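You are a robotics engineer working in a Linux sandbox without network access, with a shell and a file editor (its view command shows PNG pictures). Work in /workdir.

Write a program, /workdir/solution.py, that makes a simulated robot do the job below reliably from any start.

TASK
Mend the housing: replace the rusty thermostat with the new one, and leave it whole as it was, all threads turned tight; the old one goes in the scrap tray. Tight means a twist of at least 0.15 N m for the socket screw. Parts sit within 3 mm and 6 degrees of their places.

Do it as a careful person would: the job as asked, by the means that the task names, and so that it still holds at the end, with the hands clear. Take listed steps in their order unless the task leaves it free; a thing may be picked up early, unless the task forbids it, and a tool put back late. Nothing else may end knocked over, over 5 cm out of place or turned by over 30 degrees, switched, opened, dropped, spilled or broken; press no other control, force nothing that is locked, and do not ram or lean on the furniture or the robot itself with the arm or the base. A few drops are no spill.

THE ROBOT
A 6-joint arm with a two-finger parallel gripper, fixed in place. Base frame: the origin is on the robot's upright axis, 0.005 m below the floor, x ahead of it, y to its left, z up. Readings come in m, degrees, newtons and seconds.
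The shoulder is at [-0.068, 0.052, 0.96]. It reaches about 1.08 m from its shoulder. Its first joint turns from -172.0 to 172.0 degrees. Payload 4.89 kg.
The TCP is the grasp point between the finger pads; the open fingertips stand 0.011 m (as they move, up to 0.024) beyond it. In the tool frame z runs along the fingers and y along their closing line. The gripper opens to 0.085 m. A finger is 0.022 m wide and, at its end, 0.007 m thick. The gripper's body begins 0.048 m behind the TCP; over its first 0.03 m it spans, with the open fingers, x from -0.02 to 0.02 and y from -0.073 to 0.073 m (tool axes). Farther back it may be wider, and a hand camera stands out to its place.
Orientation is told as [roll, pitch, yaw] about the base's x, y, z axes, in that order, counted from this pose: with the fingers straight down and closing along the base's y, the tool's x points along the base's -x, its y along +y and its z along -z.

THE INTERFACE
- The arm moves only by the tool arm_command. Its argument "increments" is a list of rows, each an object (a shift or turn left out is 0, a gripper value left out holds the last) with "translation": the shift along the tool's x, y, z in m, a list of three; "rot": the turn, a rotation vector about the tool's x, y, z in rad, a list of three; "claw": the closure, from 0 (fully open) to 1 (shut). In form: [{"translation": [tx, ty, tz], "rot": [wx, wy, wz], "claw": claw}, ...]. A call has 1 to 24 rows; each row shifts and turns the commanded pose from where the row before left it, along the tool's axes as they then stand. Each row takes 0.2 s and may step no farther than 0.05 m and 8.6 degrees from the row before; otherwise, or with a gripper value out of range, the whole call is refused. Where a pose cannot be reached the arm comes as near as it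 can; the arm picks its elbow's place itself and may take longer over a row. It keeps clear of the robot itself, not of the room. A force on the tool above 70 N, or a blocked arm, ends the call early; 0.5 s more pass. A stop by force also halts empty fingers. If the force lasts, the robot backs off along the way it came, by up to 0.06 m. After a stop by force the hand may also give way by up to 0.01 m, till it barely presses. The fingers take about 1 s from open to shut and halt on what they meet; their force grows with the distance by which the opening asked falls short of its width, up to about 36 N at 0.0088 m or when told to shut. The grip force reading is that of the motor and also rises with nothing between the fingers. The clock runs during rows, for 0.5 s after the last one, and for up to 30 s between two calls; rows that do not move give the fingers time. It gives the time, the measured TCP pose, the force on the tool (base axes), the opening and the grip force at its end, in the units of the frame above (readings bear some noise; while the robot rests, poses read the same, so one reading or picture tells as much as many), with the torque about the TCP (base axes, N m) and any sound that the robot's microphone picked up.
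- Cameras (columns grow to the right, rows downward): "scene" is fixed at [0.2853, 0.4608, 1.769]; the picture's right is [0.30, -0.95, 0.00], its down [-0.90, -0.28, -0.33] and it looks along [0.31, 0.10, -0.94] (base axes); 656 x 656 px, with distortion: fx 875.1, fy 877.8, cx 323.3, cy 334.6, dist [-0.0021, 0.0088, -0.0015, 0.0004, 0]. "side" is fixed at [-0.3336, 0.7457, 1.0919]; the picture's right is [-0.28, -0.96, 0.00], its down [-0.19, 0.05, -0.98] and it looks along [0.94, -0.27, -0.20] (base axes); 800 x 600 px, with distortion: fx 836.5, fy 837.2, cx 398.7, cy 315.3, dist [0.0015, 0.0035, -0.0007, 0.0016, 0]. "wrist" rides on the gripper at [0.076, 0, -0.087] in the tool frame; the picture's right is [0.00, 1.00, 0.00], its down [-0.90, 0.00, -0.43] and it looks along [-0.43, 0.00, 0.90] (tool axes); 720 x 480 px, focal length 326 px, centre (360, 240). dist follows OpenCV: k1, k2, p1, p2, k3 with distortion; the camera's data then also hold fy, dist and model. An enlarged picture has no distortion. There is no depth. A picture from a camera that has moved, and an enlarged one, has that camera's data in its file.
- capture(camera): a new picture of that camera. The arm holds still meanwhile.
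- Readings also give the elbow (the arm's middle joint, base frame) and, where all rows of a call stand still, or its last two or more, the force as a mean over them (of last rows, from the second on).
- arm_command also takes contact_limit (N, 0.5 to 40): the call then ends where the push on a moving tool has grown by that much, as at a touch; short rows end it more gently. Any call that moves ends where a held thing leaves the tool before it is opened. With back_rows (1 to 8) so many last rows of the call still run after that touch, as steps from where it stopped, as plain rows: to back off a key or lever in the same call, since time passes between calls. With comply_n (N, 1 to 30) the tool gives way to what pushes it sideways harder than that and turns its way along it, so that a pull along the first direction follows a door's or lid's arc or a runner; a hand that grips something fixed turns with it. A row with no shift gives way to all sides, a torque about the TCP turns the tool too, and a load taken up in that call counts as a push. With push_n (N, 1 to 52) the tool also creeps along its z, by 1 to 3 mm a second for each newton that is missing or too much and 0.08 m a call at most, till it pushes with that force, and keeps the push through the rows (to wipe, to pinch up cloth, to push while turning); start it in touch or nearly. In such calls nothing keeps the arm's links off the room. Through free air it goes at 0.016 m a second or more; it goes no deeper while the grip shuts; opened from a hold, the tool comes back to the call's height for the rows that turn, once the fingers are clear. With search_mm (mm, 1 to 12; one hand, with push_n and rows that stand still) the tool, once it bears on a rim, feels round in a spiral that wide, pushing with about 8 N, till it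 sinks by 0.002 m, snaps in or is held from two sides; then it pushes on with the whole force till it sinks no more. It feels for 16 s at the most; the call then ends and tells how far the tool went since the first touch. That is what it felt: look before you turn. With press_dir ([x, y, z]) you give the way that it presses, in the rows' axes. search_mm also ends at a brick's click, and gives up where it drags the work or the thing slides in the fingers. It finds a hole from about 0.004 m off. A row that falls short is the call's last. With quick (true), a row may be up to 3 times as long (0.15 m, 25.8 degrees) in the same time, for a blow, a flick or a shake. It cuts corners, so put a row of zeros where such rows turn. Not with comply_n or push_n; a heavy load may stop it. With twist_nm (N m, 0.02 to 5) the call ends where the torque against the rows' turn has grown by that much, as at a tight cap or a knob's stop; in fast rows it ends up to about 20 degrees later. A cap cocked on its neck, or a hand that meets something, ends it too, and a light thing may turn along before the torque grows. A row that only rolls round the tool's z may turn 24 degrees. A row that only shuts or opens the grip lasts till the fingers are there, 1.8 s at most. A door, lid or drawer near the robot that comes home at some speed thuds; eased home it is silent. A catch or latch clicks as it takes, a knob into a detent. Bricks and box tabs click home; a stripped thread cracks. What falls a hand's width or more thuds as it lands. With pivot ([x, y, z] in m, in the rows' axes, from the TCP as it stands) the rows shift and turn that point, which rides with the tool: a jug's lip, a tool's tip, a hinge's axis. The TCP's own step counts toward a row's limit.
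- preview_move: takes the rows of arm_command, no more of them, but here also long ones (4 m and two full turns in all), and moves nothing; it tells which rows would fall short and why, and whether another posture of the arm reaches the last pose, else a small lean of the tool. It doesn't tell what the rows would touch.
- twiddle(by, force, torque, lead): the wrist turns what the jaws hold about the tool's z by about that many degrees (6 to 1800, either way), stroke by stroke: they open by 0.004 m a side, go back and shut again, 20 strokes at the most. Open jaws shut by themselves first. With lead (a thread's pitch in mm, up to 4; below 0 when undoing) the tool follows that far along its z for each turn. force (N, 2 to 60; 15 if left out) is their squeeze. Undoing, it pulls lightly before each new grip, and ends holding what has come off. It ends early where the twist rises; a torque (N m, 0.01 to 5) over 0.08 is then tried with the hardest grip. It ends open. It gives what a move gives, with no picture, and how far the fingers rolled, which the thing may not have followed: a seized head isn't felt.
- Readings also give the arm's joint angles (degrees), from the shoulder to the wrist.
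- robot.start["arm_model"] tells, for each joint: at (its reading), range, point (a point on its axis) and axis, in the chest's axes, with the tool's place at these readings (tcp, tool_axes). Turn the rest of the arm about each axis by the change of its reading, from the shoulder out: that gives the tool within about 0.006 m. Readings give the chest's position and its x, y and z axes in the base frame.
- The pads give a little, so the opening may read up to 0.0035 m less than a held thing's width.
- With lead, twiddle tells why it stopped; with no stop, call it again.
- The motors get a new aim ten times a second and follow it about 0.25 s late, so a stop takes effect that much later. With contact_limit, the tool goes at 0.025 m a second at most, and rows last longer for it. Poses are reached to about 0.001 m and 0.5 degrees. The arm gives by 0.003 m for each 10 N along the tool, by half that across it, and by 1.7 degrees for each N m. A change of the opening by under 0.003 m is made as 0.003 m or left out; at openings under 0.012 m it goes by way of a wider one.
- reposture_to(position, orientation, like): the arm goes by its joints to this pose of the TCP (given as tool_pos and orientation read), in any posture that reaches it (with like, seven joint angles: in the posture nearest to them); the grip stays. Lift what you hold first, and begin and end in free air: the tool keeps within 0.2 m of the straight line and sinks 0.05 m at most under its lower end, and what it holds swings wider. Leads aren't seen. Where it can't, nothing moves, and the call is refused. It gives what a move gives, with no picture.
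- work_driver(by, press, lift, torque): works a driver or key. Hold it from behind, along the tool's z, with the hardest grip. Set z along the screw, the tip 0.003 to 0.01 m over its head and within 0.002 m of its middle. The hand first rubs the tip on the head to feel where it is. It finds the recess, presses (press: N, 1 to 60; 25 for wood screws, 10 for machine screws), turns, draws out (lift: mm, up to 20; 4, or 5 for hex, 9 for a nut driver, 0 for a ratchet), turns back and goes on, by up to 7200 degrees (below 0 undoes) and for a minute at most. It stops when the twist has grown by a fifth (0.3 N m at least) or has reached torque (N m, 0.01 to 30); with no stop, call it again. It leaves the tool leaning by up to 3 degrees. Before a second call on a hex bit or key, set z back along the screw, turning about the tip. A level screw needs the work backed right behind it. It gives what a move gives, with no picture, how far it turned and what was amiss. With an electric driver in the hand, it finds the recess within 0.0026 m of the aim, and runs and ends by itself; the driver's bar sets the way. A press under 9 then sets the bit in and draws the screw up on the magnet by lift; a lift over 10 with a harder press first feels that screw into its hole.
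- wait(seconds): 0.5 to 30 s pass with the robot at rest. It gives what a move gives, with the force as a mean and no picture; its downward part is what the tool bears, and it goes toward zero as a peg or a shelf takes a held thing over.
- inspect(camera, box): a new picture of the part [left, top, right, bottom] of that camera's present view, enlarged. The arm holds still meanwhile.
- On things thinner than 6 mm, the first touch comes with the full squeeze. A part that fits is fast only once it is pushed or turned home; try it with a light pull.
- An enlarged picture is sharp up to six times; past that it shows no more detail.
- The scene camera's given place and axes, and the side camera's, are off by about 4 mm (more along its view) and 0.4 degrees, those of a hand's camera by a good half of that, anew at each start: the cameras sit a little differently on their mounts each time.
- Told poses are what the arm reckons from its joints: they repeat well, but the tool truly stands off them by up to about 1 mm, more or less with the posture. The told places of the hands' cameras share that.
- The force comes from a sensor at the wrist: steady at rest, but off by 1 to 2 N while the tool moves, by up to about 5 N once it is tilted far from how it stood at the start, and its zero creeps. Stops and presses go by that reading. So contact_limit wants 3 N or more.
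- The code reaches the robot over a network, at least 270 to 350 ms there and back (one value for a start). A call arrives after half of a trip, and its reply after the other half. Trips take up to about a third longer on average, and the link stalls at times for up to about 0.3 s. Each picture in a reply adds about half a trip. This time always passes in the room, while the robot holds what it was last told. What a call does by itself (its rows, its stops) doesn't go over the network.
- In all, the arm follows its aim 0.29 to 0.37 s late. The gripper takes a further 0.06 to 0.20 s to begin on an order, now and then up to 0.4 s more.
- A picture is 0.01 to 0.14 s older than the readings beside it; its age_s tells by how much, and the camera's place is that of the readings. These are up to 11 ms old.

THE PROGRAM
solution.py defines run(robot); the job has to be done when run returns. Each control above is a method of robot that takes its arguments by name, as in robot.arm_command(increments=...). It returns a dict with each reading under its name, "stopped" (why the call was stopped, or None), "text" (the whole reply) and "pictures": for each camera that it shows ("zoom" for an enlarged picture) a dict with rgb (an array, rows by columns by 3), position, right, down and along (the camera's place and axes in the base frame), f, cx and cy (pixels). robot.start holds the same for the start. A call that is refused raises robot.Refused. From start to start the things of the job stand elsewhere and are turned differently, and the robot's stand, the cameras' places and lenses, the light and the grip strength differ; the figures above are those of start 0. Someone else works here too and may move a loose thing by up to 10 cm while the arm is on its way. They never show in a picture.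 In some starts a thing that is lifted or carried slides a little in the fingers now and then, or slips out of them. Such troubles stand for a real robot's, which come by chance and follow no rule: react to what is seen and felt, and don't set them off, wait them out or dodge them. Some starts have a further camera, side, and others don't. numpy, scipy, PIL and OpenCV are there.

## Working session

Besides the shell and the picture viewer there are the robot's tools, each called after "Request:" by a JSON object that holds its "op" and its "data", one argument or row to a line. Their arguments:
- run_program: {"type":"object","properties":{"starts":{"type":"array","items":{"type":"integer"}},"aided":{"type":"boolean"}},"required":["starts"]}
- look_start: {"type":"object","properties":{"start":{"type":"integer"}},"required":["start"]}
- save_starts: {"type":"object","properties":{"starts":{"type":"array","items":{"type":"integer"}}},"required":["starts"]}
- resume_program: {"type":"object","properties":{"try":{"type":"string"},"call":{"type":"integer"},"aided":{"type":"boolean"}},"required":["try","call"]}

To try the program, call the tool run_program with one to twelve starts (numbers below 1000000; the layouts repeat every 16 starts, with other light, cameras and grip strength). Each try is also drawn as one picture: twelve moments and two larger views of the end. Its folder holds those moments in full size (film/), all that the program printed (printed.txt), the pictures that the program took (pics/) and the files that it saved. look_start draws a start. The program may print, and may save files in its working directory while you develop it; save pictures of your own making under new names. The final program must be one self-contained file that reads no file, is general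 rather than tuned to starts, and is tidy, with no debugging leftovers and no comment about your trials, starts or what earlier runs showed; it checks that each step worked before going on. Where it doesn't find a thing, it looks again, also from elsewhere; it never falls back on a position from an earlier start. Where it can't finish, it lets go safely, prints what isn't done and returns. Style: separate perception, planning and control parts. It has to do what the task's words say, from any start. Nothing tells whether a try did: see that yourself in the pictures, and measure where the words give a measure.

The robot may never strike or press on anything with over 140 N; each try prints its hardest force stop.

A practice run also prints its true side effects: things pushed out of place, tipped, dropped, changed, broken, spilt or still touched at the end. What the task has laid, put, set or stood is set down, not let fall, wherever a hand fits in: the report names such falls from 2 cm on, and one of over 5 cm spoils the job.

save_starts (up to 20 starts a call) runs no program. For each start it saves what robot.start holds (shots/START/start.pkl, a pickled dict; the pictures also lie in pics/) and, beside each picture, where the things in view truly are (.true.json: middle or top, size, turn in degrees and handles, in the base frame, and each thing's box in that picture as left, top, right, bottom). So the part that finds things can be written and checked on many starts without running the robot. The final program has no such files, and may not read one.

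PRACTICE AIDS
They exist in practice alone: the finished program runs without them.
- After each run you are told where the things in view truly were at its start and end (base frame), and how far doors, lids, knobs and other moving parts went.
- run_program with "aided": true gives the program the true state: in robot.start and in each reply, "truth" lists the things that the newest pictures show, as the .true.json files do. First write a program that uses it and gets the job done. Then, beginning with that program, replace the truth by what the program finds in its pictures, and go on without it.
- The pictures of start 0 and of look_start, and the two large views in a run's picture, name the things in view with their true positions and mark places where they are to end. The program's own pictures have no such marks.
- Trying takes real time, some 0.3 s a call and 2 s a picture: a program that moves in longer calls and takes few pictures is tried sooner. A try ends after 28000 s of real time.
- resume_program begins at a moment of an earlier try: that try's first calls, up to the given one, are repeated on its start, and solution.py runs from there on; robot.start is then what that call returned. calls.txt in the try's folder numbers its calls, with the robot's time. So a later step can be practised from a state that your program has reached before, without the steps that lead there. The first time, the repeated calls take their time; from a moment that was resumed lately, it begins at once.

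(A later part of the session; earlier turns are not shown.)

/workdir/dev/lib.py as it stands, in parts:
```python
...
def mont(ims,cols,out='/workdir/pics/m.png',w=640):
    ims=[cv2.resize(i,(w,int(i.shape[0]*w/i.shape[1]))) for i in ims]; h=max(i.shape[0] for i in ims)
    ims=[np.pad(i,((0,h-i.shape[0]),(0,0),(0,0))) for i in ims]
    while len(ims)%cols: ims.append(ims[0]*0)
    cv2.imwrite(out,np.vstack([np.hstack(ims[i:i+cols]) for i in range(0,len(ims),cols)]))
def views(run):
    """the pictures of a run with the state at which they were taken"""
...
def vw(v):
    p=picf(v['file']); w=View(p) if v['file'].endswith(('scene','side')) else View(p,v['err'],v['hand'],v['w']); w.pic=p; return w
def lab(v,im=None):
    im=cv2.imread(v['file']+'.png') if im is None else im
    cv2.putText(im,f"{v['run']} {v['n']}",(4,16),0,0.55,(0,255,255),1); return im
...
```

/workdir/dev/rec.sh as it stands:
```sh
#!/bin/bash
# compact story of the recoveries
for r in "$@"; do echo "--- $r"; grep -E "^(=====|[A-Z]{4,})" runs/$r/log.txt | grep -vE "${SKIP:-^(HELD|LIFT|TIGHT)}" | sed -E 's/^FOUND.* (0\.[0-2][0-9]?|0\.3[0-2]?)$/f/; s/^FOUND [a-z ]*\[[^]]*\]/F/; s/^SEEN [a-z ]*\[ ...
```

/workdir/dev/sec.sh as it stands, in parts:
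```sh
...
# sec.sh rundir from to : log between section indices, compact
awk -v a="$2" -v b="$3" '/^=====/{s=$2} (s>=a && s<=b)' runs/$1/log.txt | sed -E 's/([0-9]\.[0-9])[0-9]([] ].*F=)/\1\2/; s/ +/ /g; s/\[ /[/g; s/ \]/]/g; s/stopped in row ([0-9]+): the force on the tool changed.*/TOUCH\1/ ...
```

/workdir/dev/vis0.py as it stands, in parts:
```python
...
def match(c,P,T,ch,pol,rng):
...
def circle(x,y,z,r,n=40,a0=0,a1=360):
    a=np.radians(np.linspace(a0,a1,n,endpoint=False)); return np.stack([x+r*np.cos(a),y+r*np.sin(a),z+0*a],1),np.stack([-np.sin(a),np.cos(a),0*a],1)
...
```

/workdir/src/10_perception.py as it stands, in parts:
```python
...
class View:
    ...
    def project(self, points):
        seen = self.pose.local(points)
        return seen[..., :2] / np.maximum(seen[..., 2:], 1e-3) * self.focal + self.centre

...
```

```bash
cd /workdir; dev/rec.sh $(ls runs | grep 025_)
```

```text
--- 025_start17
S 1.0|L True 0.8|#20|S 0.54|TROUBLE a place is out of the arm's reach|L True -0.0|F [164 -155 5] 81 0.53|PINCH 0.013 45 hand 36 150 170 0|L True 0.2|F [198 -161 13] 0 0.85|S 0.88|L True 0.8|#21|S 0.54|FUMBLE [-85 -25]|TROUBLE fumbled|F [-138 -16 5] 81 0.51|PINCH 0.008 63 hand 18 22 45 0|TROUBLE a part slipped out of the fingers|F [-125 -0 5] 81 0.49|PINCH 0.013 72 hand 9 5 55 8|L True 0.9|F [150 -159 5] 81 0.49|PINCH 0.013 45 hand 36 179 184 0|L True -0.1|F [150 -161 13] 0 0.83|S 0.9|L True 0.3|#22|S 0.52|TROUBLE a place is out of the arm's reach|L True -0.4|F [180 -139 5] 81 0.55|PINCH 0.013 45 hand 36 179 163 0|TROUBLE a part slipped out of the fingers|F [205 -137 5] 81 0.53|PINCH 0.013 45 hand 36 9 157 0|L True 0.0|F [250 -140 13] 0 0.87|S 0.89|L True 0.4|#23|S 0.54|FUMBLE [91 26]|TROUBLE fumbled|f|F [103 21 5] 81 0.54|PINCH 0.013 90 hand 9 196 4 2|L True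 -0.4|F [169 -139 5] 81 0.53|PINCH 0.013 45 hand 36 175 161 0|TROUBLE a part slipped out of the fingers|F [150 -125 5] 81 0.47|PINCH 0.013 45 hand 36 156 156 0|L True -0.1|F [160 -148 13] 0 0.8|S 0.9|L True 0.5|
--- 025_start18
S 1.0|L True 0.4|#20|S 0.56|FUMBLE [-104 25]|TROUBLE fumbled|F [-116 41 5] 81 0.41|f|f|f|f|f|f|f|f|f|PINCH 0.013 72 hand 9 167 61 7|L True -0.6|F [-149 -159 5] 81 0.44|PINCH 0.013 45 hand 36 17 187 0|L True -0.3|F [-150 -159 14 ] 0 0.76|S 0.65|L True 0.4|#21|S 0.55|FUMBLE [-126 4]|TROUBLE fumbled|F [-114 -12 5] 81 0.43|f|f|f|f|f|f|f|f|f|PINCH 0.008 81 hand 0 137 119 0|L True -0.1|F [-150 -162 5] 81 0.44|PINCH 0.013 45 hand 36 15 189 0|L True -0.4|F [-190 -159 14 ] 0 0.65|S 0.88|L True 1.3|#22|S 0.56|FUMBLE [85 -67]|TROUBLE fumbled|F [69 -106 5] 81 0.4|f|f|f|f|f|f|f|f|f|PINCH 0.013 45 hand 36 107 148 0|L True -0.9|F [149 -159 14 ] 0 0.63|S 0.7|L True 0.8|#23|S 0.56|FUMBLE [126 -66]|TROUBLE fumbled|F [138 -62 5] 81 0.48|PINCH 0.013 72 hand 9 15 152 0|F [138 -62 5] 81 0.47|PINCH 0.008 63 hand 18 16 147 1|F [138 -62 5] 81 0.44|PINCH 0.008 81 hand 0 16 151 4|L True 0.4|F [172 -140 5] 81 0.47|PINCH 0.013 45 hand 36 175 162 0|L True 1.7|F [209 -140 14 ] 0 0.65|S 0.75|L True 0.5|
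--- 025_start21
S 1.0|L True 0.5|#20|S 0.55|TROUBLE a place is out of the arm's reach|L True -0.4|F [177 -148 5] 81 0.57|PINCH 0.013 45 hand 36 164 165 0|L True 0.5|F [219 -160 13] 0 0.85|S 0.69|TROUBLE a part slipped out of the fingers|F [177 -90 14 ] 0 0.85|S 0.82|L True 0.9|#21|S 0.56|FUMBLE [-84 -40]|TROUBLE fumbled|F [-45 -21 13] 81 0.5|PINCH 0.013 45 hand 36 28 8 0|L True 0.4|F [-170 -141 13] 0 0.85|S 0.68|L True 0.9|#22|S 0.55|TROUBLE a place is out of the arm's reach|f|F [0 -33 -32] 81 0.66|f|F [61 11 103] 143 0.41|F [44 23 23] 68 0.6|TROUBLE the right lies where the hand cannot get at it|f|F [5 -30 -34] 81 0.65|F [45 14 30] 22 0.71|PINCH 0.008 36 hand 31 -129 7 3|TROUBLE a place is out of the arm's reach|f|F [81 26 22 ] 0 0.85|S 0.87|L True 0.8|#23|S 0.56|FUMBLE [76 -73]|TROUBLE fumbled|F [61 -75 5] 81 0.5|PINCH 0.013 81 hand 15 41 2 0|f|f|F [61 -75 5] 81 0.52|NUDGE [24.25 -14. 0. ] 0 105|f|f|F [75 -84 5] 81 0.47|NUDGE [13.86 -8. 0. ] 22 15|f|f|F [75 -84 5] 81 0.47|PINCH 0.013 81 hand 0 50 4 0|L True -0.3|f|f|f|F [190 -139 5] 81 0.52|PINCH 0.013 45 hand 36 167 157 0|L True 0.2|f|f|F [188 -139 13] 0 0.86|S 0.69|L True 0.6|
--- 025_start23
S 1.0|L True 0.4|#20|S 0.5|FUMBLE [119 -72]|TROUBLE fumbled|F [131 -63 5] 81 0.57|PINCH 0.013 81 hand 0 75 97 0|L True -0.1|F [170 -140 5] 81 0.47|PINCH 0.013 45 hand 36 0 169 0|L True 1.1|F [211 -140 13] 0 0.84|S 0.74|L True 0.5|#21|S 0.51|FUMBLE [63 -15]|TROUBLE fumbled|F [61 -33 13] 81 0.49|PINCH 0.029 81 hand 15 163 26 0|L True 1.1|F [170 -140 5] 81 0.47|PINCH 0.013 45 hand 36 5 172 0|L True 0.0|F [148 -160 14 ] 0 0.83|S 0.73|L True 0.5|#22|S 0.51|FUMBLE [114 26]|TROUBLE fumbled|F [111 17 5] 81 0.5|PINCH 0.008 72 hand 9 84 36 0|F [113 16 5] 81 0.47|PINCH 0.029 81 hand 9 177 33 2|L True -0.3|F [170 -140 5] 81 0.46|PINCH 0.013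 45 hand 36 0 162 0|L True -0.5|F [149 -160 14 ] 0 0.84|S 0.87|L True 0.6|#23|S 0.5|FUMBLE [-85 -67]|TROUBLE fumbled|f|f|f|f|f|f|f|f|f|f|f|TROUBLE the right was not found|f|f|f|f|f|f|f|f|f|f|f|
--- 025_start26
S 0.93|L True 0.6|#20|S 0.56|FUMBLE [91 -14]|TROUBLE fumbled|F [108 -42 5] 81 0.5|PINCH 0.008 54 hand 27 78 61 0|L True 1.4|f|f|f|F [39 -152 5] 81 0.41|f|F [39 -152 5] 81 0.5|PINCH 0.013 45 hand 36 173 170 0|L True -0.4|f|f|f|F [151 -159 13] 0 0.84|S 0.87|L True 0.5|#21|S 0.56|FUMBLE [108 -38]|TROUBLE fumbled|F [113 -23 5] 81 0.56|PINCH 0.013 81 hand 0 115 53 0|F [110 -26 5] 81 0.56|PINCH 0.008 81 hand 0 115 61 0|F [108 -27 5] 81 0.53|PINCH 0.029 81 hand 0 27 47 4|L True 0.2|F [170 -136 5] 81 0.53|PINCH 0.013 45 hand 36 175 160 0|L True -0.1|F [150 -159 13] 0 0.83|S 0.81|L True 0.4|#22|S 0.52|FUMBLE [60 30]|TROUBLE fumbled|f|F [65 11 13] 81 0.49|PINCH 0.013 45 hand 36 119 38 0|L True 0.5|F [169 -139 13] 0 0.84|S 0.71|L True 0.5|#23|S 0.56|FUMBLE [115 -9]|TROUBLE fumbled|F [121 53 5] 81 0.54|PINCH 0.029 81 hand 3 -11 38 0|L True 1.1|F [169 -137 5] 81 0.57|PINCH 0.013 45 hand 36 169 164 0|L True -0.7|F [209 -139 13] 0 0.83|S 0.61|L True 0.5|
--- 025_start29
S 1.0|L True 0.8|#20|S 0.55|TROUBLE a place is out of the arm's reach|L True -0.8|F [176 -131 5] 81 0.52|PINCH 0.013 45 hand 36 20 176 0|L True 0.6|F [219 -139 13] 0 0.81|S 0.85|L True 0.9|#21|S 0.56|FUMBLE [113 -61]|TROUBLE fumbled|F [123 -54 5] 81 0.52|PINCH 0.013 63 hand 18 5 132 0|L True 0.2|F [159 -131 5] 81 0.49|PINCH 0.013 45 hand 36 181 164 0|L True 0.9|F [158 -149 13] 0 0.82|S 0.88|L True 0.5|#22|S 0.56|TROUBLE the right cannot be brought to its place|L True -0.6|F [180 -139 13] 0 0.83|S 0.67|L True 0.5|#23|S 0.56|TROUBLE a place is out of the arm's reach|L True -0.4|F [176 -136 5] 81 0.53|PINCH 0.013 45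 hand 36 10 168 0|L True 0.8|F [219 -140 13] 0 0.81|S 0.74|L True 0.1|
```

```bash
cd /workdir && f(){ sed -E 's/([0-9]\.[0-9])[0-9]([] ].*F=)/\1\2/; s/ +/ /g; s/\[ /[/g; s/ \]/]/g; s/T=\[[^]]*\]//; s/stopped in row ([0-9]+): the force on the tool changed.*/TOUCH\1/' | grep -vE "^[0-9]+ (preview|capture|inspect)" | cut -c1-190; }; cat runs/025_start17/log.txt | f | grep -B9 -A4 -E "stopped.*(70|blocked|limit)" | head -30; echo; cat runs/025_start26/log.txt | f | grep -B3 "new thermostat" | head -40; echo;  cat runs/025_start21/log.txt | f | grep -B2 "new thermostat" | head -40
```

```text
572 t=1003.1 arm [8] p=[187.7 -209.88 175.13] y=49.9 tl=0.3 F=[0.47 0.27 0.9]  w=85.2 g=0.1 
575 t=1006.3 arm [6] p=[245.8 -100.85 174.63] y=90.0 tl=0.2 F=[0.2 0.1 0.5]  w=85.2 g=0.1 
578 t=1009.3 arm [6] p=[304.7 -210.6 175.2] y=130.0 tl=0.4 F=[0.35 0.61 0.7]  w=85.2 g=0.1 
581 t=1012.9 arm [8] p=[334.0 -125.27 174.83] y=-170.0 tl=0.3 F=[0.24 -0.18 0.9]  w=85.2 g=0.1 
FOUND right screw [246. -141. 6.] [250.27 -140.08 13.99] 0 0.87
584 t=1018.5 arm [3] p=[250.6 -139.95 175.63] y=174.7 tl=0.1 F=[0.51 0.49 0.7]  w=20.4 g=0.1 
585 t=1020.6 arm [6] p=[250.5 -139.89 58.63] y=174.8 tl=0.1 F=[0.37 0.47 1.4]  w=20.4 g=0.0 
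SEEN right screw [-0.08 0.04 -0.16] -0.2 0.89
587 t=1023.6 arm [7, 4.0] p=[250.5 -140.1 45.23] y=174.8 tl=0.1 F=[0.11 0.3 0.9]  w=20.4 g=0.0 
588 t=1024.8 arm [3] p=[250.4 -140.33 46.43] y=174.8 tl=0.1 F=[0.01 -0.36 3.39]  w=11.5 g=38.5 stopped in row 1: the force on the tool passed its limit at 70 N (the readings are from after t
 * socket screw [249.62 -140.43 13.63] yaw -156 tilt 0 [-0.37 27.63]
589 t=1026.8 arm [5, 10] p=[250.4 -140.33 60.13] y=174.8 tl=0.1 F=[0.23 0.46 0.7]  w=11.5 g=38.7 
 * socket screw [249.62 -140.43 26.63] yaw -156 tilt 0 [12.63 41.63]
 * socket screw [249.62 -140.43 26.63] yaw -156 tilt 0 [12.63 40.63]

 * new thermostat [521. 447. 773.] yaw 52 tilt 0 [745. 802.]
--
PINCH 0.008 [-19.34 -7.33 19.37] 54 hand 27 78 61 0
139 t=314.4 arm [18] p=[103.8 -65.02 175.59] y=77.8 tl=26.9 F=[0.71 -0.05 -0.2]  w=15.8 g=0.0 
140 t=316.6 arm [6] p=[103.8 -64.88 67.69] y=77.9 tl=26.8 F=[-0.04 -0.56 0.5]  w=15.8 g=0.0 
 * new thermostat [88.96 -106.59 28.09] yaw 92 tilt 0 [0.09 57.09]
--
 * socket screw [103.93 -64.39 45.09] yaw -14 tilt 83 [36.09 55.09]
 * socket screw [104.03 -62.98 46.09] yaw -14 tilt 83 [36.09 55.09]
148 t=335.8 arm [20] p=[59.1 -158.68 40.09] y=1.6 tl=41.7 F=[-0.48 -0.82 0.8]  w=5.9 g=22.9 
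 * new thermostat [-18.71 -167.18 25.09] yaw -49 tilt 71 [-12.91 62.09]
 * socket screw [39.26 -159.15 32.09] yaw -104 tilt 14 [16.09 47.09]
149 t=336.9 arm [1] p=[59.5 -159.63 35.79] y=1.7 tl=41.7 F=[-0.33 -0.69 0.9]  w=5.9 g=22.4 
 * new thermostat [-29.73 -172.8 25.09] yaw -111 tilt 71 [-17.91 68.09]

 * new thermostat [553. 583. 775.] yaw -50 tilt 0 [747. 804.]
--
1119 t=1181.7 arm [21] p=[63.2 -97.25 174.89] y=41.1 tl=14.9 F=[-1.21 0.16 0.]  w=22.4 g=0.0 
1120 t=1183.9 arm [6] p=[63.3 -96.68 72.19] y=41.0 tl=14.8 F=[-0.94 0.6 -0.3]  w=22.4 g=0.2 
 * new thermostat [52.75 -121.87 27.19] yaw 1 tilt 0 [-0.81 56.19]
```

```bash
cd /workdir && cat > /tmp/a.py <<'EOF'
import glob,re,numpy as np
for d in sorted(glob.glob('runs/01[2-7]_*')+glob.glob('runs/02*')):
    last={}; hand=None; sec=''
    try: L=open(d+'/log.txt').read().splitlines()
    except: continue
    for l in L:
        if l.startswith('====='): sec=l[6:8]
        m=re.match(r'(\d+) t=.* p=\[([^]]*)\].*w=([\d.]+)',l)
        if m: hand=np.array(m.group(2).split(),float); n=int(m.group(1))
        m=re.match(r' +\* ([a-z ]+) \[([^]]*)\] yaw (\S+) tilt (\S+)',l)
        if m and hand is not None and n>20:
            k=m.group(1); p=np.array(m.group(2).split(),float)
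            if k in('new thermostat','scrap tray','water outlet','leaflet') and (p[2]<40 or k=='leaflet') and (k not in last or (last[k][2]<40 and np.linalg.norm(p-last[k])>15)) and (k in last or k=='new thermostat'):
                print(d[5:],sec,k,last.get(k),p.round(),'hand',hand.round())
            last[k]=p
EOF
python3 /tmp/a.py | cut -c1-140 | head -50
```

```text
013_start0 9  water outlet [  -0.45 -141.14   36.41] [  80. -134.   36.] hand [  -0. -141.  100.]
013_start18 8  new thermostat None [ -10. -115.   28.] hand [ -10. -114.   67.]
015_start0 6  new thermostat None [116. -71.  28.] hand [118. -71.  65.]
015_start17 6  new thermostat None [ -61. -132.   38.] hand [ -60. -131.   75.]
015_start19 6  new thermostat None [ 67. -87.  39.] hand [ 67. -87.  76.]
017_start34 6  new thermostat None [ -10. -113.   28.] hand [ -10. -113.   66.]
017_start40 6  new thermostat None [ -20. -115.   29.] hand [ -20. -114.   65.]
017_start41 6  new thermostat None [ 99. -99.  38.] hand [100. -99.  76.]
017_start42 6  new thermostat None [ 158. -110.   38.] hand [ 158. -109.   76.]
017_start44 6  new thermostat None [ 197. -127.   39.] hand [ 198. -127.   75.]
017_start45 6  new thermostat None [ 28. -93.  30.] hand [ 29. -93.  66.]
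017_start46 6  new thermostat None [-29. -98.  29.] hand [-29. -98.  66.]
017_start47 6  new thermostat None [ 173. -126.   28.] hand [ 174. -124.   65.]
017_start47 7  water outlet [  -1.52 -140.74   36.19] [ -50. -110.   36.] hand [  -0. -139.  103.]
021_start20 6  new thermostat None [  49. -100.   39.] hand [ 49. -99.  75.]
021_start20 6  new thermostat [  49.2  -100.19   39.4 ] [   5. -103.   25.] hand [-10. -51. 135.]
021_start37 4  water outlet [ -97.85 -165.04   31.41] [-673. -409. -678.] hand [-82. -54. 185.]
021_start37 4  water outlet [-672.53 -409.08 -677.59] [-755. -385. -704.] hand [-82. -54. 185.]
021_start38 6  new thermostat None [ 129. -107.   29.] hand [ 129. -107.   66.]
022_start19 6  new thermostat None [ 66. -87.  39.] hand [ 66. -87.  76.]
022_start36 6  new thermostat None [  50. -101.   39.] hand [  49. -100.   76.]
022_start39 6  new thermostat None [-147.  -66.   28.] hand [-147.  -66.   66.]
022_start43 6  new thermostat None [  59. -135.   28.] hand [  59. -135.   65.]
022_start48 6  new thermostat None [116. -72.  29.] hand [117. -71.  66.]
022_start49 6  new thermostat None [ -61. -131.   29.] hand [ -61. -131.   66.]
022_start50 6  new thermostat None [ -10. -113.   28.] hand [ -11. -113.   66.]
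022_start51 6  new thermostat None [ 68. -87.  30.] hand [ 68. -88.  66.]
022_start53 6  new thermostat None [  51. -124.   28.] hand [  1. -92.  88.]
022_start53 6  new thermostat [  50.99 -124.14   28.3 ] [  75. -138.   28.] hand [  1. -92.  88.]
022_start54 6  new thermostat None [ 129. -107.   39.] hand [ 129. -108.   76.]
022_start55 6  new thermostat None [-209.  -59.   29.] hand [-148.  -67.   87.]
022_start55 6  new thermostat [-208.58  -59.19   29.12] [-237.  -56.   28.] hand [-148.  -67.   87.]
023_start22 6  new thermostat None [ 129. -107.   40.] hand [ 129. -107.   76.]
023_start22 7  water outlet [  -0.94 -139.35   36.8 ] [ -79. -123.   37.] hand [   1. -140.  103.]
023_start43 6  new thermostat None [  59. -135.   28.] hand [  59. -135.   66.]
023_start48 6  new thermostat None [116. -72.  29.] hand [116. -71.  65.]
023_start48 7  water outlet [-32.87 131.76  39.71] [-48. 111.  28.] hand [  0.  -1. 218.]
023_start54 6  new thermostat None [ 129. -107.   29.] hand [ 128. -107.   66.]
025_start21 23 new thermostat None [  53. -122.   27.] hand [ 63. -97.  72.]
025_start26 20 new thermostat None [  89. -107.   28.] hand [104. -65.  68.]
025_start26 20 new thermostat [  88.96 -106.59   28.09] [ -19. -167.   25.] hand [  59. -159.   40.]
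```

```bash
cd /workdir && cat > /tmp/a.py <<'EOF'
exec(open('/workdir/dev/lib.py').read())
vs=views('025_start23'); r=[v for v in vs if 'look_round' in v['stack']][-3:]
ims=[]
for v in r:
    w=vw(v); im=w.pic['rgb'][...,::-1].copy(); cv2.circle(im,tuple(np.round(w.project(np.array([0.39, 0.729, 0.744]))).astype(int)),30,(0,255,255),1); ims.append(lab(v,im))
mont(ims,2,w=720)
EOF
python3 /tmp/a.py; grep FOUND runs/025_start23/log.txt | tail -11 | cut -c1-100; grep -A12 "TROUBLE a place" runs/025_start29/log.txt | grep -vE "preview|capture|inspect" | head -8 | cut -c1-200; grep -A30 "TROUBLE a place" runs/025_start29/log.txt | grep -vE "preview|capture|inspect" | sed -n 9,22p | cut -c1-200
```

```text
FOUND right screw [177.  18.  16.] [176.26  23.83  22.91] 63 0.25
FOUND right screw [-117.  -51.    6.] [-126.29  -52.21    3.38] 120 0.27
FOUND right screw [-85.81 -67.23 104.  ] [-78.22 -62.16  97.59] 98 0.21
FOUND right screw [171. -12.  96.] [174.73 -23.94  81.06] 121 0.24
FOUND right screw [-87. -78.  96.] [-87.87 -56.93  87.  ] 45 0.2
FOUND right screw [-315.  186.   96.] [-324.97  177.26   88.13] 92 0.11
FOUND right screw [228. -12.  96.] [219.38 -10.76 111.06] 100 0.25
FOUND right screw [255.  42.   6.] [236.3   40.23   0.91] 96 0.28
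FOUND right screw [216.  87.   6.] [216.9   65.3   14.48] 111 0.17
FOUND right screw [258. 132.   6.] [254.23 150.12  10.99] 101 0.29
FOUND right screw [246. 102.  36.] [246.29 123.    21.94] 98 0.17
TROUBLE a place is out of the arm's reach
109 t=269.7 arm [7, 10] p=[ 82.28  24.92 152.9 ] y=53.8 tl=7.7 F=[-0.2   0.22 -0.3 ] T=[-0.03 -0.01 -0.02] w=13.2 g=25.7 
      * socket screw [ 80.51  22.71 121.7 ] yaw -131 tilt 8 [106.7 136.7]
--
TROUBLE a place is out of the arm's reach
486 t=857.6 arm [7, 10] p=[113.38  23.98 154.7 ] y=53.8 tl=9.2 F=[-0.16 -0.56 -0.7 ] T=[ 0.07 -0.03 -0.03] w=11.5 g=25.9 
      * socket screw [110.87  20.95 121.7 ] yaw 143 tilt 9 [106.7 136.7]
486 t=857.6 arm [7, 10] p=[113.38  23.98 154.7 ] y=53.8 tl=9.2 F=[-0.16 -0.56 -0.7 ] T=[ 0.07 -0.03 -0.03] w=11.5 g=25.9 
      * socket screw [110.87  20.95 121.7 ] yaw 143 tilt 9 [106.7 136.7]
511 t=871.1 arm [22] p=[ 184.63 -138.9    55.6 ] y=-176.4 tl=24.2 F=[-0.45 -0.69 -1.  ] T=[ 0.08 -0.01 -0.05] w=11.5 g=25.5 
      * socket screw [ 170.39 -139.6    26.7 ] yaw -87 tilt 24 [10.7 41.7]
HELD right screw [ 1.01  0.17 -1.07] [ 0.14 -0.07  0.69] 0.68
```

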